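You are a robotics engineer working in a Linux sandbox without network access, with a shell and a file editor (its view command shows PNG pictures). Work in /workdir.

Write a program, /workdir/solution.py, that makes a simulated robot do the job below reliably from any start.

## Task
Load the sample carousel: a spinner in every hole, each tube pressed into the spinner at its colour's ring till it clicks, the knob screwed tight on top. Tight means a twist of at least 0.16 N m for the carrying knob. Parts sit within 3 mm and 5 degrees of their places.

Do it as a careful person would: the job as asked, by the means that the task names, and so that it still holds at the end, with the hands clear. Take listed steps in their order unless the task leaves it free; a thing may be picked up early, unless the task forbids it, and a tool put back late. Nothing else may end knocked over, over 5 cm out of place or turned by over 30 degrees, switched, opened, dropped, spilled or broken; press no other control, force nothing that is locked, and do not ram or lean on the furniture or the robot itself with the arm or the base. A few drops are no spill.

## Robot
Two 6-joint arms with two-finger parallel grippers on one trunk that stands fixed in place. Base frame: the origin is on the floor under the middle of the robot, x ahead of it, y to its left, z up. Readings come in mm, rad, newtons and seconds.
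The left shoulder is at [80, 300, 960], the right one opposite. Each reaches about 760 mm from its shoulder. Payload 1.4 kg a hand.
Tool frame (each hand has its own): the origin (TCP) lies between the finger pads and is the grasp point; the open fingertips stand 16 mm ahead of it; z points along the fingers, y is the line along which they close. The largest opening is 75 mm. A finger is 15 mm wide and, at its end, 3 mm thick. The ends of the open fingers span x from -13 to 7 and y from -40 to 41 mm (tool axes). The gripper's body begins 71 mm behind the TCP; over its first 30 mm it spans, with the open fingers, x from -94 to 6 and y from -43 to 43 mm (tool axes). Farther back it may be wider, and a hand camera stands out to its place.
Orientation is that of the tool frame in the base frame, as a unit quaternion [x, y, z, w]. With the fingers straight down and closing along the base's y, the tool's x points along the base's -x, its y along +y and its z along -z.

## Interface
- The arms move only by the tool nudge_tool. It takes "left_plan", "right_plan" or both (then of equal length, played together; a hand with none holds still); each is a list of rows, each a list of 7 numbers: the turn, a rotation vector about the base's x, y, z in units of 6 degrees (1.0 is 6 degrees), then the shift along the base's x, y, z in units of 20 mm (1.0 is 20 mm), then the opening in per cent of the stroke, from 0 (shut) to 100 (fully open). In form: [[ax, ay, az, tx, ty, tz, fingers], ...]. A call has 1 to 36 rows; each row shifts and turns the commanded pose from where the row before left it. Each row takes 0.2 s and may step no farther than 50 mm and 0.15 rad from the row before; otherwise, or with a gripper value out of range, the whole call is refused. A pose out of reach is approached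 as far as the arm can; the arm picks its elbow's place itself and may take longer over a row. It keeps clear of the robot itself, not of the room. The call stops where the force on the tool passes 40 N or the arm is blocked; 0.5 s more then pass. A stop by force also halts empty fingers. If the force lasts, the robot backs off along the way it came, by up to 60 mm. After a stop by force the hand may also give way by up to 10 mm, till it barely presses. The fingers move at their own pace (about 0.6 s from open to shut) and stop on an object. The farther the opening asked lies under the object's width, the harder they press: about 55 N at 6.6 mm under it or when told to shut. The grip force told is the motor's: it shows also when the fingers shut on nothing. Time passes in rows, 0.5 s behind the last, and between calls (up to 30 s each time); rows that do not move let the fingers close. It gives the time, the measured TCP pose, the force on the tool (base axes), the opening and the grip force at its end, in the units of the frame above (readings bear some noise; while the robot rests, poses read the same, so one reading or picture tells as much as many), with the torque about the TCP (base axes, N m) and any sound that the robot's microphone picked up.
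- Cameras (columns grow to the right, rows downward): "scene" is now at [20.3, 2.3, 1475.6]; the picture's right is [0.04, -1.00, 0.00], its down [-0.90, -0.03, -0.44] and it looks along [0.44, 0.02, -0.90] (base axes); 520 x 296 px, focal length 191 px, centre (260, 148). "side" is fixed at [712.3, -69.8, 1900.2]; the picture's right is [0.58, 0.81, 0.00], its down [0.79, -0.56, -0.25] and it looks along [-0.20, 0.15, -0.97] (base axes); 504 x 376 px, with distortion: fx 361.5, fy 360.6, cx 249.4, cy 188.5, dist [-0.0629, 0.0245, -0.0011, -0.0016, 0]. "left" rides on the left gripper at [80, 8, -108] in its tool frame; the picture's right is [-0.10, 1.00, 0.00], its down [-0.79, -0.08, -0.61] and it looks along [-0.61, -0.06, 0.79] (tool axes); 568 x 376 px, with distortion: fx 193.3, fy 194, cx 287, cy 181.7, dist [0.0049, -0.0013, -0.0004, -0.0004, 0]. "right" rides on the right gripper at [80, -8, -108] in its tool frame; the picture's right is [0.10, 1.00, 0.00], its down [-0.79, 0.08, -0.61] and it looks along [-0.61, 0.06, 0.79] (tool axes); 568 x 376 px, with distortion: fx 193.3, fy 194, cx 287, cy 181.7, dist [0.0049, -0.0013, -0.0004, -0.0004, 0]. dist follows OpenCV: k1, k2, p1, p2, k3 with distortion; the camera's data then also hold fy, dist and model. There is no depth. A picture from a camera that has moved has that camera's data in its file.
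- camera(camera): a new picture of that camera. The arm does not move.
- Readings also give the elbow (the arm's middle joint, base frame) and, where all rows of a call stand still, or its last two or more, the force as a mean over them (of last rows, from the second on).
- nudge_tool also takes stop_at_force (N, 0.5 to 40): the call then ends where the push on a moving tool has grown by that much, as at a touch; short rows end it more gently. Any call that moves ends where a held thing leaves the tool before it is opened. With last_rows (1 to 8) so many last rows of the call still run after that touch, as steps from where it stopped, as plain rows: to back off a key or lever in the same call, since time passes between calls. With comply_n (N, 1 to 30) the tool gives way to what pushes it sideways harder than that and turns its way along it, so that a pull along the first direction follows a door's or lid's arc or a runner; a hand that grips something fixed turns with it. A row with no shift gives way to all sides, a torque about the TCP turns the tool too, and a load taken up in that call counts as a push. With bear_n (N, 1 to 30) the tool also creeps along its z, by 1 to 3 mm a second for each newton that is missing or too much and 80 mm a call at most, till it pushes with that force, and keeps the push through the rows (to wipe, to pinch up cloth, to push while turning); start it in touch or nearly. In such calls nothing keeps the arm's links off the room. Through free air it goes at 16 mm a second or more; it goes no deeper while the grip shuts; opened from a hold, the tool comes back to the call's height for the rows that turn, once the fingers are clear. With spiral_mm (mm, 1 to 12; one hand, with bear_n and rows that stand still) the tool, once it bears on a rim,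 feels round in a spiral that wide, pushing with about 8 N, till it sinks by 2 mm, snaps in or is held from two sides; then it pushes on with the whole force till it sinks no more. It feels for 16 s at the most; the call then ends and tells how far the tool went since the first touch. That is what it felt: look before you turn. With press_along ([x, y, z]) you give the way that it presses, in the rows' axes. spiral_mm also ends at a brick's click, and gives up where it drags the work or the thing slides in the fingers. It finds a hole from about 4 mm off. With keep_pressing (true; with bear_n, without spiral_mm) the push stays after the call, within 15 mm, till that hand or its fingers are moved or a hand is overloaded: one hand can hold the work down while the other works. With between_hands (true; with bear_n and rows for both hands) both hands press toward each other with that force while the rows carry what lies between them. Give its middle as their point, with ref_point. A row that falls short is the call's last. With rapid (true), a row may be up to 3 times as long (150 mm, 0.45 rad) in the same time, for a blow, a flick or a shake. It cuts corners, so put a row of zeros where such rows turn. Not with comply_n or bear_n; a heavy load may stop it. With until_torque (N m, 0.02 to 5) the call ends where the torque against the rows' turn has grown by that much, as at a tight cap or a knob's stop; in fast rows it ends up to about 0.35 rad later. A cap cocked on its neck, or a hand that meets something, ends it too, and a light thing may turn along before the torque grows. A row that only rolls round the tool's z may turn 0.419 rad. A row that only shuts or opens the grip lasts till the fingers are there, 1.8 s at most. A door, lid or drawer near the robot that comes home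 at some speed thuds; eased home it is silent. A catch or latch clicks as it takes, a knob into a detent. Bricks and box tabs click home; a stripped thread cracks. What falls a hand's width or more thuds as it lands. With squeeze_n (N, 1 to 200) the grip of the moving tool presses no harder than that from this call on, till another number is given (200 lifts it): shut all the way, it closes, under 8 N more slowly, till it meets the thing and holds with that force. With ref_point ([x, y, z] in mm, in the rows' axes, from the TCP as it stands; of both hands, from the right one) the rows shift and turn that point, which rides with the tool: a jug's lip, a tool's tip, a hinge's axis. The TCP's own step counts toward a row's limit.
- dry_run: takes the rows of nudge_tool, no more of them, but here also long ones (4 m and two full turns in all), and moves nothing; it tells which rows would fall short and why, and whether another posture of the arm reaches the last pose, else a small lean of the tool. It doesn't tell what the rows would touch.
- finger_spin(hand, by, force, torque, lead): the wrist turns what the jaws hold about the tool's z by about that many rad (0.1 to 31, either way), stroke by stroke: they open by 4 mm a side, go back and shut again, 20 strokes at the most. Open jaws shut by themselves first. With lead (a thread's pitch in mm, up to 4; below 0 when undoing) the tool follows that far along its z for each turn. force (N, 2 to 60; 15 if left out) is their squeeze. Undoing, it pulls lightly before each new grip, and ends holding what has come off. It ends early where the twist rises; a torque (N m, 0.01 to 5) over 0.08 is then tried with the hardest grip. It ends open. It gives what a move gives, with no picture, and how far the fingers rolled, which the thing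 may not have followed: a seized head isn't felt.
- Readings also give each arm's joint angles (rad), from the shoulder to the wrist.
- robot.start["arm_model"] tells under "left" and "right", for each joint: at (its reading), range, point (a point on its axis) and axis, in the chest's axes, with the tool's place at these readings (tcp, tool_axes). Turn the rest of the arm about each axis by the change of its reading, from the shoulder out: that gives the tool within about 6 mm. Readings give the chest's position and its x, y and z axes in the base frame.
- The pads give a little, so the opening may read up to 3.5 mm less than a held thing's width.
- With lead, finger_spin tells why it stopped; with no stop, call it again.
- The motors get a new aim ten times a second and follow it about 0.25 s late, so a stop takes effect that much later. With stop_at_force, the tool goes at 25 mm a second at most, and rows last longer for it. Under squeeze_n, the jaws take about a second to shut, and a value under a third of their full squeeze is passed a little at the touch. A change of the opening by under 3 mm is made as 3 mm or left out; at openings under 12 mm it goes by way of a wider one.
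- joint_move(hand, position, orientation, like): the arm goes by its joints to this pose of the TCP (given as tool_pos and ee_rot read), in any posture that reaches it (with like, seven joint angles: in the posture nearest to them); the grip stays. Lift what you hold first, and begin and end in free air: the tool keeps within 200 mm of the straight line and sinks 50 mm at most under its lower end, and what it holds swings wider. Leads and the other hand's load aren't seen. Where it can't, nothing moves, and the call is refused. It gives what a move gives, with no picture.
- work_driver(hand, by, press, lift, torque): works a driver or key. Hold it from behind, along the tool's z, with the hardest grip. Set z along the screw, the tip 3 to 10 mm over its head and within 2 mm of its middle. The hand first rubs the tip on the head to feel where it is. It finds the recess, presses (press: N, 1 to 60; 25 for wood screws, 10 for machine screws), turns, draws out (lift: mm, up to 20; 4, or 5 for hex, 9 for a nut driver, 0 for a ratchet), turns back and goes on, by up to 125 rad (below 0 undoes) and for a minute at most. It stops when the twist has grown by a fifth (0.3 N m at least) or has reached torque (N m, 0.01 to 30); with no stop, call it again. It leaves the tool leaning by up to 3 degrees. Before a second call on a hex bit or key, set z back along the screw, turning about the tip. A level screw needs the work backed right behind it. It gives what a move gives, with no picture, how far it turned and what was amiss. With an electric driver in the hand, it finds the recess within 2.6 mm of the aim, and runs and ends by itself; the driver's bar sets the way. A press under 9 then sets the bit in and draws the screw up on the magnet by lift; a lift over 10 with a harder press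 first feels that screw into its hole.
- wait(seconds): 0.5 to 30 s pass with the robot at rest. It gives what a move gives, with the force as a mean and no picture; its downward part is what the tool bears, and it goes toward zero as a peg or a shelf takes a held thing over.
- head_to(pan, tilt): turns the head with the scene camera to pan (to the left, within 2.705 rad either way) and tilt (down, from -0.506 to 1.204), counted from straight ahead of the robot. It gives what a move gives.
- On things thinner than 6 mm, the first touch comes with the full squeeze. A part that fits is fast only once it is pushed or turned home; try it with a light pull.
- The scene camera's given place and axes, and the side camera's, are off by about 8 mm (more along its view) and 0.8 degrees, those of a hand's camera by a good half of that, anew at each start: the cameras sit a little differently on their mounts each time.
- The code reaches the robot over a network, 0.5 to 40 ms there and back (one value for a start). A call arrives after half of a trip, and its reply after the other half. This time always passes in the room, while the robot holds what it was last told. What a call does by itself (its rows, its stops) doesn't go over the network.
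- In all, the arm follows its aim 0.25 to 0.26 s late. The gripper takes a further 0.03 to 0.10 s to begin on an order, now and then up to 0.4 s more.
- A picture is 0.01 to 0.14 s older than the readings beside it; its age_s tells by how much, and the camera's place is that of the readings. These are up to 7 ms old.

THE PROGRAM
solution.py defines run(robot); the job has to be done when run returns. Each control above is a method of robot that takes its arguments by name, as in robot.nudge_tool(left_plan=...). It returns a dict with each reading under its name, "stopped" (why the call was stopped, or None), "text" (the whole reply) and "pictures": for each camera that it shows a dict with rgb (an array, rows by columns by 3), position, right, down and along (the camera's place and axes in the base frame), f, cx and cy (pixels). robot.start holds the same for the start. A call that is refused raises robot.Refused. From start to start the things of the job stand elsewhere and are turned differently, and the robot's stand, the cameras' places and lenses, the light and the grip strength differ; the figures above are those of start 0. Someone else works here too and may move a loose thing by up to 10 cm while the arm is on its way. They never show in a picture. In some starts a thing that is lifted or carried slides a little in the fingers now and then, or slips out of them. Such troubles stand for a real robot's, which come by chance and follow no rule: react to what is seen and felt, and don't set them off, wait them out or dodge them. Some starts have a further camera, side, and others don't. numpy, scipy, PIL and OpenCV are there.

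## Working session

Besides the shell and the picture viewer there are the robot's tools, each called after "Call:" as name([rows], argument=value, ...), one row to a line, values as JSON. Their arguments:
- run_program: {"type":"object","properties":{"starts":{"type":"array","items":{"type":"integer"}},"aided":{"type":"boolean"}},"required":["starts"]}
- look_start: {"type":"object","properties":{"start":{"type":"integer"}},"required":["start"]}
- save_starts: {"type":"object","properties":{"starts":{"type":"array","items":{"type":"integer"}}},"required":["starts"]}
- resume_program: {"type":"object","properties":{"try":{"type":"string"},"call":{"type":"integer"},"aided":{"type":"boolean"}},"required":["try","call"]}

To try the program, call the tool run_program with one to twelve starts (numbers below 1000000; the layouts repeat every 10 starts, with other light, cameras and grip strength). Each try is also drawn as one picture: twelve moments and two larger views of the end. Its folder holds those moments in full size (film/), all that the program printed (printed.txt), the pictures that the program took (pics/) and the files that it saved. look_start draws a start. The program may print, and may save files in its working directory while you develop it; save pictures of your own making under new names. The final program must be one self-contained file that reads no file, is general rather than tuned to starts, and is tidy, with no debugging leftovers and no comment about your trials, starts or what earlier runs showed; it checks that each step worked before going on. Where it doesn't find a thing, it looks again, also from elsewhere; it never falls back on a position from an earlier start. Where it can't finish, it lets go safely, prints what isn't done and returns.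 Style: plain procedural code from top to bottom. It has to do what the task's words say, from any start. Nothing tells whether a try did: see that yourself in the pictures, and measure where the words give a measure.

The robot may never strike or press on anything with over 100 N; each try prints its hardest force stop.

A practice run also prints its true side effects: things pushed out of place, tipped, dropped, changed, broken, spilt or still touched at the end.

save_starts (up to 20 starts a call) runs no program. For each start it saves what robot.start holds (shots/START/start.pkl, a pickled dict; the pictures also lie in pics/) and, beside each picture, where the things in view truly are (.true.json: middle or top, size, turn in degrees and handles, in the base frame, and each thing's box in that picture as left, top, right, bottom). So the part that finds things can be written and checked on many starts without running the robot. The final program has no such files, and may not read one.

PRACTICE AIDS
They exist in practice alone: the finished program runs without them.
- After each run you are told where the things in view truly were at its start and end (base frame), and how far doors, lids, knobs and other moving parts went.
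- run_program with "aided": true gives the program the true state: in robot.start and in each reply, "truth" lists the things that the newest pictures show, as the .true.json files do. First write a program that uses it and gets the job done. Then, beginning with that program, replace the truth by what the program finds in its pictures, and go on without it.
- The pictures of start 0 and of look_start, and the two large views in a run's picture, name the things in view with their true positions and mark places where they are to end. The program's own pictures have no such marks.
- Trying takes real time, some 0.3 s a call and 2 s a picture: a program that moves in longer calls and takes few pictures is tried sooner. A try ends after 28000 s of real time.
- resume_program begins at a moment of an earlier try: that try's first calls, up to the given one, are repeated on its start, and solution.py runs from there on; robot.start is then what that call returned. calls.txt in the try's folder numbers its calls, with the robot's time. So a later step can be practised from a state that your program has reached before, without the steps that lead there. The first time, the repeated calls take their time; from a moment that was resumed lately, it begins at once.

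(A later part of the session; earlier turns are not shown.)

```bash
cd /workdir && cat src/p1_base.py src/p4_motion.py
```

```text
"""Load the sample carousel: spinners, then tubes, then the carrying knob.

The parts' shapes are known; their places, the arms' reading errors and the hand cameras'
mounts are estimated together by fitting the shapes' edges to the pictures. Lengths are in
mm and angles in rad.
"""
from contextlib import suppress
from copy import copy
from types import SimpleNamespace

import cv2
import numpy as np
from scipy.optimize import linear_sum_assignment
from scipy.spatial import ConvexHull
from scipy.spatial.distance import cdist
from scipy.spatial.transform import Rotation

DEG = np.pi / 180
UP = np.array([0.0, 0.0, 1.0])
HANDS = ("left", "right")
JOINTS = [0, 1, 3, 4, 5, 6]
OPEN = 75.0

# ---------------------------------------------------------------- shapes

BENCH_Z = 740.0
PLATE_Z, POST_Z, STUD_Z = 136.0, 188.0, 198.0
HOLE_CIRCLE = 72.0
SPINNER_LEN, STEM_LEN = 74.0, 52.0
TUBE_LEN, COLLAR_FOOT, COLLAR_TOP = 181.0, 142.0, 158.0
KNOB_LEN = 30.0
RACK_FLOOR = 6.0

BENCH, WALL, GRIPPER = (135, 160, 178), (175, 178, 172), (48, 48, 48)
PLATE, BLACK = (195, 200, 208), (12, 12, 14)
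COLOURS = {"red": (170, 40, 38), "blue": (42, 75, 150), "yellow": (215, 180, 50),
           "green": (55, 120, 58), "white": (215, 215, 210), "purple": (100, 55, 135),
           "orange": (215, 110, 45), "black": (42, 42, 42)}
HOLES = [HOLE_CIRCLE * np.array([np.cos(k * np.pi / 4), -np.sin(k * np.pi / 4)]) for k in range(8)]
SLOTS = [np.array([x, y]) for y in (-26.5, 26.5) for x in (-75.0, -25.0, 25.0, 75.0)]


def cylinder(z0, z1, radius, side, top=None, at=(0, 0), trust=1.0):
    """An upright cylinder; trust is the weight of its edges in a fit."""
    return np.array([*at, z0, z1, radius, *side, *(top or side), trust], float)


CYLINDERS = {
    "carousel": [cylinder(0, 6, 100, (125, 135, 140), (140, 142, 140), trust=0),
                 cylinder(6, POST_Z, 26, BLACK, trust=0),
                 cylinder(POST_Z, STUD_Z, 4, (150, 150, 145), trust=0.5),
                 cylinder(PLATE_Z - 12, PLATE_Z, 104, (175, 180, 190), PLATE)]
    + [cylinder(PLATE_Z, PLATE_Z + 0.02, 20, c, at=h) for c, h in zip(COLOURS.values(), HOLES)]
    + [cylinder(PLATE_Z, PLATE_Z + 0.04, 12, (160, 165, 170), at=h, trust=0) for h in HOLES],
    "spinner rack": [cylinder(45, 45.02, 9.5, (60, 42, 22), at=p, trust=0) for p in SLOTS],
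    "tube rack": [cylinder(60, 60.02, 3.2, (120, 125, 122), at=p, trust=0) for p in SLOTS],
    "spinner": [cylinder(0, STEM_LEN, 8.5, (85, 115, 55)),
                cylinder(STEM_LEN - 0.5, 59, 12.1, (55, 65, 40)),
                cylinder(59, 69, 11.8, (30, 30, 32)),
                cylinder(69, SPINNER_LEN, 12.5, (135, 142, 128), (152, 158, 145)),
                cylinder(SPINNER_LEN, SPINNER_LEN + 0.02, 4, (95, 100, 92), trust=0.3)],
    "knob": [cylinder(0, 15, 11, (25, 25, 27)), cylinder(15, 28.3, 17.1, (28, 28, 30)),
             cylinder(28.3, KNOB_LEN, 16.3, (32, 32, 33))],
}
for name, colour in COLOURS.items():
    CYLINDERS[name + " tube"] = [cylinder(COLLAR_FOOT, COLLAR_TOP, 5.7, colour),
                                 cylinder(172, 178, 3.2, colour), cylinder(178, TUBE_LEN, 4, colour)]
GLASS_RADIUS = 2.5

# Lower end, upper end and radius of the cylinders that enclose each body.
CYLINDERS_FOR_CLEARANCE = {
    "carousel": [(0, 7, 101), (0, POST_Z, 26), (POST_Z, STUD_Z, 4), (PLATE_Z - 12, PLATE_Z, 104)],
    "spinner": [(0, STEM_LEN, 8.7), (STEM_LEN, SPINNER_LEN, 12.5)],
    "knob": [(0, 15, 11), (15, KNOB_LEN, 18)],
    **{name + " tube": [(0, TUBE_LEN, 4), (COLLAR_FOOT, COLLAR_TOP, 6)] for name in COLOURS}}

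# Half length, half width, height, side colour and top colour of each rack's block.
BLOCKS = {"spinner rack": (100, 50, 45, (98, 68, 36), (128, 90, 48)),
          "tube rack": (95, 46, 60, (160, 162, 157), (192, 195, 188))}

# A finger's corners: tool x, distance outside its pad, tool z.
FINGER = np.array([(x, t * side, z) for x, t, z in (
    (7, 2.7, 14.5), (-6, 2.7, 14.5), (7, 21, -46), (7, 23, -62), (-90, 21, -52), (-90, 23, -62))
    for side in (0, 1)], float)
# The edges of a finger that its hand's camera sees: two ends and the side that is open.
FINGER_OUTLINE = [((-5.6, -0.07, 14.24), (-41, 1.58, -26), (0, -1, 0)),
                  ((7, 2.71, 14.24), (7, 6.31, -6), (0, 1, 0)),
                  ((7, 6.88, -11), (7, 21.39, -46), (0, 1, 0)),
                  ((-5.6, -0.07, 14.24), (7, 0, 14.24), (0, 0, 1))]

# Balls (x, y, z, radius, in the tool frame) that fill a finger and the rest of the hand.
FINGER_BALLS = np.array([
    (5, 1.5, 13.5, 2), (4.5, 2, 6, 2.5), (4, 3, -2, 3), (3.5, 3.5, -10, 3.5), (2, 5, -19, 5),
    (0, 7.5, -30, 7), (-2, 10, -42, 10), (-3, 11, -58, 12), (-4, 1.5, 13.5, 2), (-12, 2.5, 3, 3.5),
    (-23, 4, -10, 5), (-18, 6, -24, 6), (-37, 7, -26, 8), (-24, 10, -44, 11), (-54, 10, -42, 11),
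    (-79, 11, -56, 13)])
BODY_BALLS = np.array(
    [(x, y, -78, 22) for x in (-15, -44, -72) for y in (-24, 24)]
    + [(x, y, -74, 14) for x in (-6, -81) for y in (-34, 0, 34)]
    + [(-44, 0, -110, 34), (-44, 0, -140, 36), (-44, 0, -170, 42)]
    + [(x, 0, -119, 7) for x in (0, 20, 40, 58)], float)
CAMERA_BALL = np.array([88.0, 8.0, -119.0, 21.0])


# ---------------------------------------------------------------- geometry

def turn(vector):
    """The rotation matrices of rotation vectors."""
    vector = np.asarray(vector, float)
    return Rotation.from_rotvec(vector.reshape(-1, 3)).as_matrix().reshape(*vector.shape, 3)


def turn_between(a, b):
    """The rotation vectors, in the base frame, that take the axes a to the axes b."""
    return Rotation.from_matrix(b @ np.swapaxes(a, -1, -2)).as_rotvec()


def apply(matrix, vector):
    return (matrix @ np.asarray(vector, float)[..., None])[..., 0]


def nearest_rotation(matrix):
    u, _, v = np.linalg.svd(np.asarray(matrix, float))
    return u @ v


def length_of(vector):
    return np.linalg.norm(vector, axis=-1)


def unit(vector):
    return vector / (length_of(vector)[..., None] + 1e-12)


def wrap(angle):
    return (angle + np.pi) % (2 * np.pi) - np.pi


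def bearing(vector):
    return np.arctan2(vector[..., 1], vector[..., 0])


def level(azimuth):
    return np.stack([np.cos(azimuth), np.sin(azimuth), np.zeros_like(azimuth)], -1)


def combinations(*values):
    return [grid.ravel() for grid in np.meshgrid(*values, indexing="ij")]


def tool_axes(azimuth, tilt, roll=0.0):
    """Fingers tilted from straight down toward azimuth; without roll they close along a level line."""
    return (turn(np.multiply.outer(azimuth, UP)) @ turn(np.multiply.outer(tilt, [0, -1, 0]))
            @ np.diag([-1.0, 1.0, -1.0]) @ turn(np.multiply.outer(roll, UP)))


def spins(axes, point):
    """Twists (columns) of unit turns about axes (rows) through a point or points."""
    return np.hstack([axes, np.cross(point, axes)]).T


def shifts(axes):
    return np.hstack([np.zeros_like(axes), axes]).T


# ---------------------------------------------------------------- arms

UPPER_ARM, FOREARM, WRIST_LINK, STRAIGHT_ELBOW = 264.0, 252.25, 74.0, 0.2402
WRIST_CENTRE = np.array([-44.0, 0.0, -166.4])


def read_arm(start, hand):
    model = start["arm_model"][hand]
    chest = np.array(start["chest axes"], float).T
    origin = np.array(start["chest position"], float)
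    low, high = np.array(model["range"], float)[JOINTS].T
    low[2] = STRAIGHT_ELBOW + 0.2
    return SimpleNamespace(
        home=np.array(model["at"], float)[JOINTS], low=low, high=high,
        points=np.array(model["point"], float)[JOINTS] @ chest.T + origin,
        axes=unit(np.array(model["axis"], float)[JOINTS] @ chest.T),
        tcp=chest @ model["tcp"] + origin,
        frame=nearest_rotation(chest @ np.array(model["tool_axes"], float).T))


def forward(arm, q):
    """The TCP, the tool's axes, and each joint's axis and point at joint angles q."""
    steps = turn(arm.axes * (q - arm.home)[..., None])
    rot, shift = np.eye(3), np.zeros(3)
    axes, points = np.empty((*q.shape, 3)), np.empty((*q.shape, 3))
    for j in range(6):
        axes[..., j, :], points[..., j, :] = rot @ arm.axes[j], rot @ arm.points[j] + shift
        rot = rot @ steps[..., j, :, :]
        shift = points[..., j, :] - rot @ arm.points[j]
    return rot @ arm.tcp + shift, rot @ arm.frame, axes, points


def inverse(arm, tcp, rot):
    """The joint angles for tool poses; the elbow is straight where a pose is out of reach."""
    wrist = tcp + rot @ WRIST_CENTRE - arm.points[0]
    shoulder, side = arm.points[1] - arm.points[0], np.sign(arm.axes[0, 2])
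    swing = bearing(wrist)
    local = turn(np.multiply.outer(-swing, UP)) @ rot
    x, z = local[..., 0], local[..., 2]
    pitch = np.arctan2(z[..., 0], z[..., 2]) % (2 * np.pi)
    plain = np.stack([np.cos(pitch), 0 * pitch, -np.sin(pitch)], -1)
    roll = np.arctan2((x * np.cross(z, plain)).sum(-1), (x * plain).sum(-1))
    out = length_of(wrist[..., :2]) - length_of(shoulder[:2]) - WRIST_LINK * np.sin(pitch)
    rise = wrist[..., 2] - shoulder[2] - WRIST_LINK * np.cos(pitch)
    bend = np.arccos(np.clip((out ** 2 + rise ** 2 - UPPER_ARM ** 2 - FOREARM ** 2)
                             / (2 * UPPER_ARM * FOREARM), -1, 1))
    lean = np.arctan2(out, rise) - np.arctan2(FOREARM * np.sin(bend), UPPER_ARM + FOREARM * np.cos(bend))
    elbow = bend + STRAIGHT_ELBOW
    return np.stack([side * swing, lean, elbow, pitch - lean - elbow,
                     np.pi / 2 - side * np.arcsin(z[..., 1]), side * roll], -1)


def room_of(arm, q):
    """How far the joint that is nearest to an end of its range is from it."""
    return np.minimum(q - arm.low, arm.high - q).min(-1)


# ---------------------------------------------------------------- keeping clear

class Setback(Exception):
    """A step did not work as planned."""


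def hand_balls(s, hand, opening, loaded):
    """Balls in the tool frame that fill a hand and, if loaded, the part that it holds."""
    finger = FINGER_BALLS + [0, opening / 2, 0, 0]
    balls = [finger, finger * [1, -1, 1, 1], BODY_BALLS,
             [CAMERA_BALL * [1, np.sign(s.arms[hand].eye[1]), 1, 1]]]
    tcp, rot = true_tool(s, hand)[:2]
    for name in carried_by(s, hand) if loaded else []:
        origin, axes, _ = pose(s, name)
        for low, high, radius in CYLINDERS_FOR_CLEARANCE[kind_of(name)]:
            for height in np.arange(low + min(radius, 5), high, 12):
                balls.append([[*(origin + height * axes[:, 2] - tcp) @ rot, radius]])
    return np.vstack(balls)


def arm_balls(s, hand, q, balls):
    """The centres and radii of the balls that fill a whole arm, at each row of joint angles."""
    tcp, rot, _, points, _ = true_tool(s, hand, np.atleast_2d(q))
    share = np.linspace(0, 1, 6)[:, None]
    elbow, wrist = points[:, 2:3], points[:, 3:4]
    centres = [tcp[:, None] + balls[:, :3] @ rot.swapaxes(1, 2), elbow + share * (wrist - elbow),
               elbow + share[1:3] * (points[:, 1:2] - elbow)]
    return np.concatenate(centres, 1), np.concatenate([balls[:, 3], [48, 42, 36, 36, 36, 40, 42, 42]])


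def arm_gap(s, hand, q, postures=None):
    """The room to spare between the arms at each row of joint angles, up to 40; forearms need more of it.

    The other arm counts where it is, or else in each of the given postures.
    """
    sides = []
    for which, angles in ((hand, q), (other(hand), s.arms[other(hand)].q if postures is None else postures)):
        centres, radii = arm_balls(s, which, np.array(angles), hand_balls(s, which, s.arms[which].opening, True))
        radii[-8:] += 22
        sides += [centres.reshape(-1, 3), np.tile(radii + 14, len(centres))]
    gaps = (cdist(sides[0], sides[2]) - sides[3]).min(1) - sides[1]
    return np.minimum(gaps.reshape(len(np.atleast_2d(q)), -1).min(1), 40)


def trunk_of(s, hand):
    """The robot's own body, as padded cylinders and boxes."""
    return SimpleNamespace(
        cylinders=[[0, 0, 700, *UP, 850, 55, 0], [*s.arms[hand].points[0] + [10, 0, -50], *UP, 100, 25, 35]],
        boxes=[(np.array([62.0, 0.0, 832.0]), np.eye(3), np.array([122.0, 428.0, 35.0]))], walls=[])


def obstacles(s, hand, ignore=()):
    """What an arm has to keep clear of besides the other arm: its trunk, the bench, and what stands there."""
    known, things = {}, trunk_of(s, hand)
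    things.walls += [[*UP, -pose(s, "bench")[0][2]], *s.walls]
    for name in sorted(bodies(s) - set(ignore)):
        origin, rot, _ = pose(s, name, known)
        if name in BLOCKS:
            half = np.array(BLOCKS[name][:3]) * [1, 1, 0.5]
            if name == "tube rack" and not s.parts.keys() & TUBES:
                half += [10, 10, 75]
            things.boxes.append((origin + half * UP, rot, half))
        elif root_of(s, name) not in HANDS:
            things.cylinders += [[*origin + low * rot[:, 2], *rot[:, 2], high - low, radius, 0]
                                 for low, high, radius in CYLINDERS_FOR_CLEARANCE[kind_of(name)]]
    return things


def outside(excess):
    """The signed distance to a solid, from how far a point lies beyond it along each of its axes."""
    return (np.sqrt(sum(np.maximum(e, 0) ** 2 for e in excess))
            + np.minimum(np.max(excess, axis=0), 0))


def clearance(s, hand, q, balls, things):
    """The least gap between the arm and the obstacles at each row of joint angles, up to 40."""
    centres, radii = arm_balls(s, hand, q, balls)
    gaps = np.full(centres.shape[:2], 40.0)
    for *normal, offset in things.walls:
        gaps = np.minimum(gaps, centres @ normal + offset - radii)
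    for middle, rot, half in things.boxes:
        excess = np.abs((centres - middle) @ rot) - half
        gaps = np.minimum(gaps, outside(np.moveaxis(excess, 2, 0)) - radii)
    low, high = centres.min((0, 1)) - 90, centres.max((0, 1)) + 90
    centres = centres.astype(np.float32)
    for row in np.array(things.cylinders, np.float32):
        axis, (length, radius, pad) = row[3:6], row[6:]
        middle, extent = row[:3] + axis * length / 2, np.abs(axis) * length / 2 + radius + pad
        if (middle + extent > low).all() and (middle - extent < high).all():
            off = centres - middle
            along = off @ axis
            across = np.sqrt(np.maximum(np.einsum("nki,nki->nk", off, off) - along ** 2, 0))
            gaps = np.minimum(gaps, outside([across - radius, np.abs(along) - length / 2]) - pad - radii)
    return gaps.min(1)


def effort(a, b):
    """About how far the hand and the arm travel between two postures, in mm."""
    return length_of((b - a) * [550, 500, 400, 240, 200, 130])


def between(a, b, step):
    return np.linspace(a, b, int(effort(a, b) / step) + 2)[1:]


def route(s, hand, goal):
    """Postures that lead to the goal through free air, by a raised or drawn-in way if need be."""
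    arm, things = s.arms[hand], obstacles(s, hand)
    balls = hand_balls(s, hand, max(arm.opening, arm.order), True)
    ends = np.array([arm.q, goal])
    gaps = lambda q: np.column_stack([clearance(s, hand, q, balls, things), arm_gap(s, hand, q)])
    end_gaps = gaps(ends)
    if end_gaps[1].min() < -3:
        raise Setback(f"the {hand} arm's goal is blocked")
    tcps, rots = true_tool(s, hand, ends)[:2]
    rise, back, tilt = combinations([0, 30, 60, 100, 150, 220], [0, 50, 120, 200], [0, 0.3])
    stops = []
    for end, tcp, rot in zip(ends, tcps, rots):
        outward = unit((tcp - arm.points[0]) * [1, 1, 0])
        q = joints_for(s, hand, tcp + np.outer(rise, UP) - np.outer(back, outward),
                       turn(np.outer(tilt, np.cross(outward, UP))) @ rot)[1:]
        q = q[room_of(arm, q) > 0.05]
        stops.append([end, *q[gaps(q).min(1) > 15]] if len(q) else [end])
    ways = sorted(([ends[0], a, b, goal] for a in stops[0] for b in stops[1]),
                  key=lambda way: sum(effort(a, b) for a, b in zip(way, way[1:])))
    shortfalls = {}

    def shortfall(a, b):
        key = a.tobytes() + b.tobytes()
        if key not in shortfalls:
            q = between(a, b, 14)
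            away = length_of(true_tool(s, hand, q)[0][:, None] - tcps)
            needed = np.minimum((end_gaps - 2 + 0.25 * np.maximum(away - 15, 0)[..., None]).min(1), 25)
            shortfalls[key] = (needed - gaps(q)).max()
        return shortfalls[key]

    for allowed in (0, 8):
        for way in ways[:400]:
            if all(shortfall(way[k], way[k + 1]) <= allowed for k in (0, 2, 1)):
                return np.vstack([between(a, b, 36) for a, b in zip(way, way[1:]) if effort(a, b) > 0.1]
                                 or [goal[None]])
    raise Setback(f"no free way for the {hand} arm")


# ---------------------------------------------------------------- moving

def send(s, hand, aims, orders=None, **options):
    """Play joint commands, with an opening for each, as the rows of as few calls as possible."""
    arm = s.arms[hand]
    orders = [arm.order] * len(aims) if orders is None else orders
    path, openings = [arm.aim], []
    for aim, order in zip(aims, orders):
        tcp, rot = forward(arm, np.array([path[-1], aim]))[:2]
        count = int(max(length_of(tcp[1] - tcp[0]) / 45, length_of(turn_between(*rot)) / 0.135)) + 1
        path += list(np.linspace(path[-1], aim, count + 1)[1:])
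        openings += [np.clip(order / OPEN * 100, 0, 100)] * count
    tcp, rot = forward(arm, np.array(path))[:2]
    rows = np.column_stack([turn_between(rot[:-1], rot[1:]) / (6 * DEG), np.diff(tcp, axis=0) / 20,
                            openings]).round(6)
    arm.aim, arm.order, fell_short = path[-1], orders[-1], False
    for part in np.array_split(rows, -(-len(rows) // 36)):
        reply = s.robot.nudge_tool(**{hand + "_plan": part.tolist()}, **options)
        take_readings(s, reply)
        arm.calls += 1
        fell_short |= "out of reach" in reply["text"]
        if reply["stopped"]:
            retake_command(s, hand)
            raise Setback(f"the {hand} arm stopped: {reply['stopped']}")
    if fell_short:
        retake_command(s, hand)


def retake_command(s, hand):
    """Set an arm's command anew, to where the arm is: stops shift it, and the rows' errors add up."""
    arm = s.arms[hand]
    arm.aim = np.clip(arm.q + lag_at(arm, arm.q).mean(0), arm.low - 0.05, arm.high - 0.02)
    tcp, rot = forward(arm, arm.aim)[:2]
    try:
        take_readings(s, s.robot.joint_move(hand=hand, position=tcp.tolist(), like=np.insert(arm.aim, 2, 0).tolist(),
                                            orientation=Rotation.from_matrix(rot).as_quat().tolist()))
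        arm.calls = 0
    except s.robot.Refused as refusal:  #DEV
        note("REFUSED", refusal)  #DEV
        arm.calls = np.inf  #DEV
    except s.robot.Refused:
        arm.calls = np.inf


def lag_at(arm, q):
    """How far each joint's command has to run ahead of it, down and up its range, in a posture."""
    reach = length_of((forward(arm, q)[0] - arm.points[0])[:2])
    return arm.lag + LAG_GROWTH * (reach / 400 - 1.05) + arm.local_lag * np.exp(-(effort(arm.q, q) / 150) ** 2)


def commands_along(arm, path):
    """Commands that lead the joints along a path, each running ahead of its joint by the friction."""
    aims, lag, at, way = [], arm.aim - arm.q, arm.q, np.zeros(6, int)
    for q in path:
        way = np.where(np.abs(q - at) > 0.04 * DEG, np.sign(q - at), way).astype(int)
        lag = np.where(way != 0, lag_at(arm, q)[(way + 1) // 2, range(6)], lag)
        at = np.where(np.abs(q - at) > 0.04 * DEG, q, at)
        aims.append(at + lag)
    return np.array(aims), way


def follow(s, hand, path, free=True, ease=0.8, learn=True):
    """Move along a path of postures, and at its end ease the commands' lead by a share.

    What the joints fall short by corrects the friction that is reckoned with nearby, and in free
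    air also everywhere. A move through free air backs off if it ends in a touch.
    """
    arm, start = s.arms[hand], s.arms[hand].q
    aims, way = commands_along(arm, path)
    taken_up = start + 0.85 * (aims[0] - path[0]) + 0.15 * (arm.aim - start)
    rest = np.where(way != 0, (1 - ease) * aims[-1] + ease * (path[-1] + lag_at(arm, path[-1]).mean(0)), aims[-1])
    arm.local_lag = arm.local_lag * np.exp(-(effort(start, path[-1]) / 150) ** 2)
    send(s, hand, [taken_up, *aims, *[aims[-1]] * 3, rest])
    note("follow", hand, "n", len(path), "move", (path[-1] - start) / DEG, "miss", (arm.q - path[-1]) / DEG,  #DEV
         "mm", forward(arm, arm.q)[0] - forward(arm, path[-1])[0])  #DEV
    miss = length_of(forward(arm, arm.q)[0] - forward(arm, path[-1])[0])
    if free and (length_of(s.now[hand + "_ft_force"]) > 14 or miss > 28):
        back = np.vstack([start, path[:effort(arm.q, path).argmin()]])[::-1]
        send(s, hand, back[:np.argmax(np.r_[effort(arm.q, back) > 50, True]) + 1])
        raise Setback(f"the {hand} hand met something")
    if learn and 0 < arm.calls < np.inf:
        side, short = ((way + 1) // 2, range(6)), np.clip(path[-1] - arm.q, -DEG, DEG) * (way != 0)
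        arm.local_lag[side] = np.clip(arm.local_lag[side] + np.multiply([0.2, 0.55, 0.3, 0.3, 0.2, 0.2], short), -DEG, DEG)
        if free and arm.q[2] > 52 * DEG:
            arm.lag[side] += 0.25 * short
            arm.lag = np.clip(arm.lag, LAG - 0.6 * np.abs(LAG), LAG + 0.6 * np.abs(LAG))


def line(s, hand, tcp, rot, step):
    """The postures along a straight line from where the tool truly is to a pose."""
    here, axes = true_tool(s, hand)[:2]
    rotation = turn_between(axes, rot)
    count = int(max(length_of(tcp - here), 200 * length_of(rotation)) / step) + 1
    share = np.linspace(0, 1, count + 1)[1:, None]
    path = joints_for(s, hand, here + share * (tcp - here), turn(share * rotation) @ axes)
    if room_of(s.arms[hand], path).min() < -0.05:
        raise Setback(f"a pose is out of the {hand} arm's reach")
    return path


def glide(s, hand, tcp, rot=None, step=12, free=True):
    follow(s, hand, line(s, hand, tcp, true_tool(s, hand)[1] if rot is None else rot, step), free)


def rise(s, hand, height):
    """Lift a hand straight up by as much of a height as its arm reaches."""
    tcp, rot = true_tool(s, hand)[:2]
    path = joints_for(s, hand, tcp + np.outer(np.linspace(0, height, int(height / 8) + 2)[1:], UP), rot)
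    follow(s, hand, path[:max(np.cumprod(room_of(s.arms[hand], path) > -0.05).sum(), 1)], free=False)


def travel(s, hand, goal):
    """Go to a posture through free air."""
    arm = s.arms[hand]
    for _ in range(2):
        if arm.calls > 8:
            retake_command(s, hand)
        follow(s, hand, route(s, hand, goal))
        if effort(arm.q, goal) < 45:
            return
    raise Setback(f"the {hand} arm fell short of its goal")


def set_fingers(s, hand, opening, squeeze=None):
    arm = s.arms[hand]
    options = {} if squeeze is None else {"squeeze_n": squeeze}
    if squeeze is not None or abs(arm.order - opening) > 1 or abs(arm.opening - opening) > 3:
        send(s, hand, [arm.aim] * 4, [opening] * 4, **options)
```

```bash
cd /workdir && cat src/p5_search.py src/p6_look.py
```

```text
# ---------------------------------------------------------------- searching a picture

CELL = 4.0
# The height of the plane in which a body is sought, its radius, and the turns that are tried.
SOUGHT = {"carousel": (PLATE_Z, 104, np.arange(0, 360, 9) * DEG),
          "spinner rack": (55, 112, np.arange(0, 180, 9) * DEG),
          "tube rack": (60, 106, np.arange(0, 180, 9) * DEG),
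          "knob": (22, 24, [0.0])}


def put(s, name, xy, yaw, spread=(12, 12, 0.1)):
    """Say that a stand, or a part, stands on the bench."""
    if name in STANDS:
        reset(s, name, [*xy, yaw], spread)
        s.found.add(name)
    else:
        seat_part(s, name, "bench", [*xy, 0], [*spread[:2], 0.2, 0.004, 0.004])


def plane_grid(centre, half):
    steps = np.arange(-int(half / CELL), int(half / CELL) + 1) * CELL
    return centre + np.stack([*np.meshgrid(steps, steps), np.zeros((len(steps),) * 2)], -1)


def likeness(s, lens, image, name, centre, reach, yaws):
    """The places within reach of a centre that look most like a body: score, x, y and turn."""
    height, radius, _ = SOUGHT[kind_of(name)]
    trial = copy_of(s)
    centre = np.array([*centre[:2], pose(s, "bench")[0][2] + height])
    patch, area = plane_grid(centre, radius + 24), plane_grid(centre, radius + 24 + reach)
    pixels = project(lens, area)
    blur = max(0.6 * length_of(centre - lens.at) / lens.focal[0] / CELL, 0.7)
    view = sample(image, pixels)
    view = cv2.GaussianBlur(cv2.medianBlur(view, 5) if name == "tube rack" else view, (0, 0), 0.7)
    margin = len(patch) // 2
    inside = in_picture(lens, pixels)[margin:-margin, margin:-margin]
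    scores = []
    for yaw in yaws:
        put(trial, name, centre[:2], yaw)
        names = [name] if name == "tube rack" else carried_by(trial, name)
        depth, colour = cast(draw_scene(trial, {}, names, ()), lens.at, patch.reshape(-1, 3))
        drawn = cv2.GaussianBlur(colour.reshape(patch.shape).astype(np.float32), (0, 0), blur)
        mask = cv2.dilate(np.isfinite(depth).reshape(patch.shape[:2]).astype(np.float32),
                          cv2.getStructuringElement(cv2.MORPH_ELLIPSE, (9, 9)))
        scores.append(correlation(view, drawn, mask, 0.2 if name == "tube rack" else 2) * inside)
    best, which = np.max(scores, 0), np.argmax(scores, 0)
    peaks = np.argwhere((best == cv2.dilate(best, np.ones((11, 11)))) & (best > 0))
    return sorted(((best[i, j], *area[i + margin, j + margin, :2], yaws[which[i, j]]) for i, j in peaks),
                  reverse=True)


def features(rgb, strongest=2):
    """Colours as brightness and hue, with a limit to the hue's strength."""
    grey = rgb.mean(-1, keepdims=True)
    hue = 1.2 * (rgb - grey) / (grey + 40)
    hue /= np.maximum(length_of(hue) / strongest, 1)[..., None]
    return np.concatenate([np.sqrt(grey / 255), hue], -1).astype(np.float32)


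def correlation(view, drawn, mask, strongest):
    """How well a masked drawing agrees with each place in a view, in brightness and in hue."""
    def summed(values, weights):
        return cv2.matchTemplate(values, weights, cv2.TM_CCORR)

    view, drawn, mask = features(view, strongest), features(drawn, strongest), mask / mask.sum()
    mean = (drawn * mask[..., None]).sum((0, 1))
    means = np.stack([summed(view[..., c], mask) for c in range(4)], -1)
    spread = summed((view ** 2).sum(2), mask) - (means ** 2).sum(2)
    own = (mask[..., None] * (drawn - mean) ** 2).sum()
    agreed = summed(view, mask[..., None] * (drawn - mean)) / np.sqrt((np.maximum(spread, 0) + 0.05 * own) * own)
    return agreed - length_of(means[..., 1:] - mean[1:])


def search(s, lens, picture, name, centre, reach):
    """The likeliest places of a body in a picture, best first: score, x, y and turn."""
    image, yaws = picture["rgb"].astype(np.float32), SOUGHT[kind_of(name)][2]
    places = []
    for _, x, y, yaw in likeness(s, lens, image, name, centre, reach, yaws)[:4]:
        finer = yaw + np.arange(-3, 4) * 3 * DEG if len(yaws) > 1 else yaws
        places += likeness(s, lens, image, name, [x, y], 20, finer)[:1]
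    return sorted(places, reverse=True)


# ---------------------------------------------------------------- looking

def photograph(s, camera):
    picture = s.robot.camera(camera=camera)["pictures"][camera]
    snapshot(s, camera)  #DEV
    return picture


def shown(result, names):
    """The share of the bodies' expected edges that a fit found, and how many it expected."""
    shares, counts = np.array([result.get(name, (0, 0)) for name in names], float).T
    return shares @ counts / max(counts.sum(), 1), counts.sum()


def absent(s, result, root):
    share, count = shown(result, carried_by(s, root))
    return share < 0.25 and count > 45


def look(s, hand, names=None):
    """Refine the estimate by a hand's picture; tells for each body how much of it was seen.

    A stand, or a part on the bench, that fails to show where it should is doubted and left out.
    """
    picture, names = photograph(s, hand), sorted(bodies(s)) if names is None else names
    before = s.x.copy(), s.cov.copy()
    result = fit_picture(s, hand, picture, names)
    roots = {root: shown(result, carried_by(s, root)) for root in {root_of(s, n) for n in names} - set(HANDS)}
    missing = {root for root in roots if absent(s, result, root)}
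    s.doubted = (s.doubted | missing) - {root for root, (share, count) in roots.items() if share > 0.5 and count > 45}
    if missing:
        s.x, s.cov = before
        result.update(fit_picture(s, hand, picture, [name for name in names if root_of(s, name) not in missing]))
    for name in TUBES:
        if name in s.parts and s.parts[name].on in HANDS:
            result["glass"] = 1.0, fit_glass(s, hand, picture, name)
    note("look", hand, brief(result), "ROOTS", brief(roots), "MISSING %s" % missing if missing else "")  #DEV
    return result


def expect(s, hand, name):
    """Look, and make sure that a body, or the stand that carries it, has not been moved."""
    result = look(s, hand)
    if absent(s, result, root_of(s, name)):
        raise Setback(f"the {root_of(s, name)} is not where it was")
    return result


def viewpoint(s, hand, target, sights, distances, dips, earlier=(), busy=None, ignore=()):
    """A free posture from which a hand's camera sees the sights round a target, from another side than earlier.

    busy lists postures of the other arm that have to stay free as well.
    """
    arm = s.arms[hand]
    azimuth, distance, dip, aside, lower = combinations(
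        np.arange(-180, 180, 10) * DEG, distances, dips, [-0.55, -0.3, 0, 0.3, 0.55], [-0.15, 0, 0.2])
    eyes = target - distance[:, None] * (np.cos(dip)[:, None] * level(azimuth) - np.outer(np.sin(dip), UP))
    rot = tool_axes(azimuth + aside, 70 * DEG - dip + lower)
    q = inverse(arm, eyes - rot @ arm.eye, rot)
    room = room_of(arm, q)
    cost = (3 * np.log(distance) + effort(arm.q, q) / 1500 + 0.7 * np.abs(aside) + np.abs(lower)
            + 2 * np.abs(dip - dips[0]) + 3 * np.maximum(0.4 - room, 0)
            + 4 * (np.cos(np.subtract.outer(azimuth, earlier)) ** 2).max(1, initial=0)
            + 3 * (np.cos(np.subtract.outer(azimuth, earlier)) > 0.98).sum(1))
    order = np.argsort(cost)
    order = order[room[order] > 0.12][:6000]
    balls, things = hand_balls(s, hand, OPEN, True), obstacles(s, hand)
    scene, own = draw_scene(s, {}, sorted(bodies(s) - set(ignore)), [other(hand)]), draw_scene(s, {}, [], [hand])
    tcp, axes = true_tool(s, hand)[:2]
    eye, best = tcp + axes @ arm.eye, (np.inf, None)
    for batch in np.array_split(order, len(order) // 80 + 1):
        if not len(batch) or cost[batch[0]] > best[0]:
            break
        batch = batch[clearance(s, hand, q[batch], balls, things) > 25]
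        for k in batch[arm_gap(s, hand, q[batch], busy) > 22] if len(batch) else []:
            rays = sights - eyes[k]
            depth = np.minimum(cast(scene, eyes[k], sights)[0], cast(own, eye, eye + rays @ rot[k] @ axes.T)[0])
            seen = rays @ rot[k] @ arm.eye_axes
            beyond = (np.abs(seen[:, :2]) > 0.85 * arm.half_view * seen[:, 2:]).any(1)
            best = min(best, (cost[k] + 10 * np.mean(beyond | (depth < length_of(rays) - 6)), k))
    if best[1] is None:
        raise Setback(f"no place for the {hand} camera")
    k = best[1]
    note("view", hand, "az", azimuth[k] / DEG, "dist", distance[k], "dip", dip[k] / DEG, "aside", aside[k], "hidden", (best[0] - cost[k]) / 10)  #DEV
    return joints_for(s, hand, eyes[k] - rot[k] @ arm.eye, rot[k]), azimuth[k]


def adopt(s, hand, picture, name, place):
    """Move the estimate so that a body lies where a search of a hand's picture found it."""
    height, radius, yaws = SOUGHT[kind_of(name)]
    origin, rot, _ = pose(s, name)
    period = len(yaws) * 9 * DEG
    yaw = bearing(rot[:, 0]) + (place[3] - bearing(rot[:, 0]) + period / 2) % period - period / 2
    marks = np.repeat(level(np.arange(4) * np.pi / 2) * radius * (len(yaws) > 1) + height * UP, 2, 0)
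    seen = project(hand_lens(s, hand, picture), [*place[1:3], origin[2]] + marks @ turn(yaw * UP).T)
    mean, firmness = s.x.copy(), np.linalg.inv(s.cov)
    for _ in range(3):
        known = {}
        lens = hand_lens(s, hand, picture, known)
        origin, rot, _ = pose(s, name, known)
        edges = SimpleNamespace(points=origin + marks @ rot.T, across=np.tile(lens.axes.T[:2], (4, 1)),
                                tangents=np.tile(lens.axes.T[1::-1], (4, 1)),
                                owners=np.array([name] * 8), guess=np.zeros(8))
        linearise(lens, edges)
        offsets = ((seen - edges.pixels) * edges.normals).sum(1)
        information, _ = solve_edges(s, mean, firmness, body_maps(s, hand, lens, [name], known), edges,
                                     offsets, np.full(8, 0.1), [1e4])
    s.cov = np.linalg.inv(information)


def recognise(s, hand, picture, name, reach):
    """Search a hand's picture for a body near its estimate, and keep the find if its edges fit.

    The fit begins from several pitches of the camera, as a single view tells that poorly.
    """
    names, lens = carried_by(s, name), hand_lens(s, hand, picture)
    pitch = unit(np.cross(lens.axes[:, 2], UP)) @ lens.twist[:3]
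    for place in search(s, lens, picture, name, point_on(s, name), reach)[:3]:
        found, fits = copy_of(s), []
        adopt(found, hand, picture, name, place)
        for spreads in (0, -2.5, 2.5):
            trial, offset = copy_of(found), spreads * found.cov @ pitch / np.sqrt(pitch @ found.cov @ pitch)
            fits.append((*shown(fit_picture(trial, hand, picture, names, (6, 4, 3, 2, 1.5), offset), names), trial))
        share, count, trial = max(fits, key=lambda fit: fit[0])
        note("recognise", hand, name, np.array(place), "shares", np.array([fit[0] for fit in fits]), "of", count)  #DEV
        if place[0] > 0.3 and share > 0.5 and count > 20:
            s.x, s.cov = trial.x, trial.cov
            return True
    return False


def top_points(s, name):
    height, radius, _ = SOUGHT[kind_of(name)]
    origin, rot, _ = pose(s, name)
    points = level(np.arange(8) * np.pi / 4) * radius * [1, 1 if name == "carousel" else 0.5, 0] + (height + 8) * UP
    if name == "tube rack":
        points = np.vstack([points, 0.7 * points * [1, 1, 0] + (RACK_FLOOR + COLLAR_TOP) * UP])
    return origin + points @ rot.T


def inspect(s, hand, name, earlier, reach=90):
    """Look at a body from above, from a side not among the earlier ones; gives the picture if it is there."""
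    sights = top_points(s, name)
    set_fingers(s, hand, OPEN)
    goal, azimuth = viewpoint(s, hand, sights.mean(0), sights, [270, 320, 380, 450, 550],
                              np.array([48, 38, 28, 18]) * DEG, earlier, ignore=carried_by(s, name))
    earlier.append(azimuth)
    travel(s, hand, goal)
    picture = photograph(s, hand)
    return picture if recognise(s, hand, picture, name, reach) else None


def in_sight(s, name):
    """Whether either hand's camera shows a part where it is thought to be."""
    seen = [shown(look(s, hand), [name]) for hand in HANDS]
    note("SEATED", name, np.array(seen).ravel(), s.x[s.index[name]] / [1, 1, 1, DEG, DEG])  #DEV
    return any(share > 0.4 and count > 20 for share, count in seen)


def seen_from_around(s, name):
    """Whether a part shows where it is thought to be, from where the cameras are or from two more sides."""
    earlier = []
    while not in_sight(s, name):
        if len(earlier) == 2:
            return False
        top = point_on(s, name, CYLINDERS[kind_of(name)][:, 3].max() - 15)
        hand = nearer_hand(s, top)
        fold(s, other(hand))
        set_fingers(s, hand, OPEN)
        goal, azimuth = viewpoint(s, hand, top, top + np.outer([-12, 0, 12], UP), [190, 225, 270, 320, 390],
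                                  np.array([22, 14, 30, 38, 46]) * DEG, earlier, ignore=[name])
        earlier.append(azimuth)
        travel(s, hand, goal)
    return True


def nearer_hand(s, point):
    return min(HANDS, key=lambda hand: length_of(point - s.arms[hand].points[1]))


def folded(swing):
    """The posture of an arm drawn in beside the trunk, turned outward by swing."""
    return np.array([-swing, -0.7, 2.15, 1.05, np.pi / 2, 0])


def fold(s, hand, swing=0.0, busy=()):
    """Fold an arm, turned as much farther out as the other arm needs, now and in its busy postures."""
    goals = np.array([folded(swing + more) for more in (0, 0.4, 0.8, 1.2, 1.6)])
    gaps = arm_gap(s, hand, goals, [s.arms[other(hand)].q, *busy])
    goal = goals[np.argmax(np.minimum(gaps, 25))]
    if effort(s.arms[hand].q, goal) > 30:
        travel(s, hand, goal)


def make_room(s, hand, postures):
    """Fold the other arm away if it stands near any of these postures of a hand."""
    if arm_gap(s, hand, postures).min() < 20:
        fold(s, other(hand), busy=postures)


def go_first(s, hand, goal):
    """Travel to a posture; the other arm gives way."""
    way = np.linspace(s.arms[hand].q, goal, 5)[1:]
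    make_room(s, hand, way)
    try:
        route(s, hand, goal)
    except Setback:
        fold(s, other(hand), 0.4, way)
    travel(s, hand, goal)


def turn_head(s, point):
    off = point - s.head
    tilt = min(np.arctan2(-off[2], length_of(off[:2])), 1.2)
    take_readings(s, s.robot.head_to(pan=float(bearing(off)), tilt=float(tilt)))


# ---------------------------------------------------------------- the survey

FAIR_SCORE = {"carousel": 0.55, "spinner rack": 0.6, "tube rack": 0.52, "knob": 0.7}


def overview(s, names):
    """Places where the head camera sees each of these bodies, with the arms folded out of its way."""
    places = {name: [] for name in names}
    middle = s.middle
    for swing in (0.0, 0.9, 1.7, -0.7):
        for hand in HANDS:
            fold(s, hand, swing)
        turn_head(s, middle)
        picture = photograph(s, "scene")
        for name in names:
            places[name] += search(s, lens_of(picture), picture, name, middle, 500)
            places[name].sort(reverse=True)
            note("overview", name, np.array(places[name][:2]).ravel())  #DEV
        if all(found and found[0][0] > FAIR_SCORE[kind_of(name)] for name, found in places.items()):
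            break
    return places


def confirm(s, name, places):
    """Check the places of a body with a hand's camera till it is found; gives two views of it."""
    for score, x, y, yaw in places[:3]:
        put(s, name, [x, y], yaw)
        hand, earlier, views = nearer_hand(s, point_on(s, name)), [], []
        fold(s, other(hand))
        for _ in range(7 if score > 0.8 * FAIR_SCORE[kind_of(name)] else 3):
            picture = inspect(s, hand, name, earlier)
            if picture:
                views.append((copy_of(s), hand, picture))
            if len(views) == 2:
                return views
    raise Setback(f"the {name} was not found")


def collar_misfit(s, hand, picture, name, doubt):
    """How unlike each colour a tube's collar looks, within doubt of its estimate, and how much of it shows."""
    lens, centre = hand_lens(s, hand, picture), point_on(s, name, COLLAR_FOOT + 8)
    points = centre + np.column_stack(combinations(*[np.linspace(-doubt, doubt, 5)] * 2, [-2, 2]))
    pixels, depth = project(lens, points), cast(draw_scene(s, {}), lens.at, points)[0]
    clear = in_picture(lens, pixels) & (depth > length_of(points - lens.at) - 20)
    shades = features(np.multiply.outer([0.5, 0.62, 0.78, 1.0], np.array(list(COLOURS.values()), float)))
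    seen = features(sample(picture["rgb"].astype(np.float32), pixels[None])[0])
    return np.percentile(length_of(seen[:, None, None] - shades).min(1), 15, axis=0), clear.mean()


def rack_tube(s, name, slot):
    seat_part(s, name, "tube rack", [*SLOTS[slot], RACK_FLOOR + 30], [0.4, 0.4, 0.1, 0.016, 0.016], pivot=30, slot=slot)


def sort_tubes(s, views):
    """Tell by their collars' colours which tube stands in which slot of the rack."""
    misfit = np.zeros((8, 8))
    for view, hand, picture in views:
        for slot, name in enumerate(TUBES):
            rack_tube(view, name, slot)
        for slot, name in enumerate(TUBES):
            unlike, clear = collar_misfit(view, hand, picture, name, 6)
            misfit[slot] += clear ** 3 * unlike
    for slot, colour in zip(*linear_sum_assignment(misfit)):
        rack_tube(s, TUBES[colour], slot)
        note("slot", slot, TUBES[colour], misfit[slot, colour], np.sort(misfit[slot])[:3])  #DEV


def lift_hands(s):
    """Raise the hands over whatever may stand on the bench, and see where their fingers are."""
    for hand, arm in s.arms.items():
        follow(s, hand, between(arm.q, arm.q - [0, 0.4, 0, 0, 0, 0], 25), free=False)
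        look(s, hand, [hand])
    s.middle = 540 * level(np.array(s.now["head pan, tilt"][0])) + BENCH_Z * UP


def survey(s):
    """Find the carousel, the racks with their parts, and the knob."""
    s.parts = {name: part for name, part in s.parts.items() if name not in TUBES}
    for name, slot in zip(SPINNERS, SLOTS):
        seat_part(s, name, "spinner rack", [*slot, RACK_FLOOR + 20], [0.4, 0.4, 0.1, 0.01, 0.01], pivot=20)
    places = overview(s, STANDS + ("knob",))
    for name, found in places.items():
        if not found:
            raise Setback(f"the {name} was not found")
        put(s, name, found[0][1:3], found[0][3])
    s.middle = point_on(s, "carousel")
    back = unit(np.cross(point_on(s, "spinner rack") - point_on(s, "tube rack"), UP))
    back *= np.sign(back @ s.middle)
    s.walls = [[*-back, back @ s.middle + 150]]
    for hand in HANDS:
        look(s, hand, [hand])
    confirm(s, "carousel", places["carousel"])
    hand, earlier = other(nearer_hand(s, s.middle)), []
    fold(s, other(hand))
    any(inspect(s, hand, "carousel", earlier) for _ in range(3))
    sort_tubes(s, confirm(s, "tube rack", places["tube rack"]))
    look(s, nearer_hand(s, point_on(s, "tube rack")))
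    for name in ("spinner rack", "knob"):
        confirm(s, name, places[name])
```

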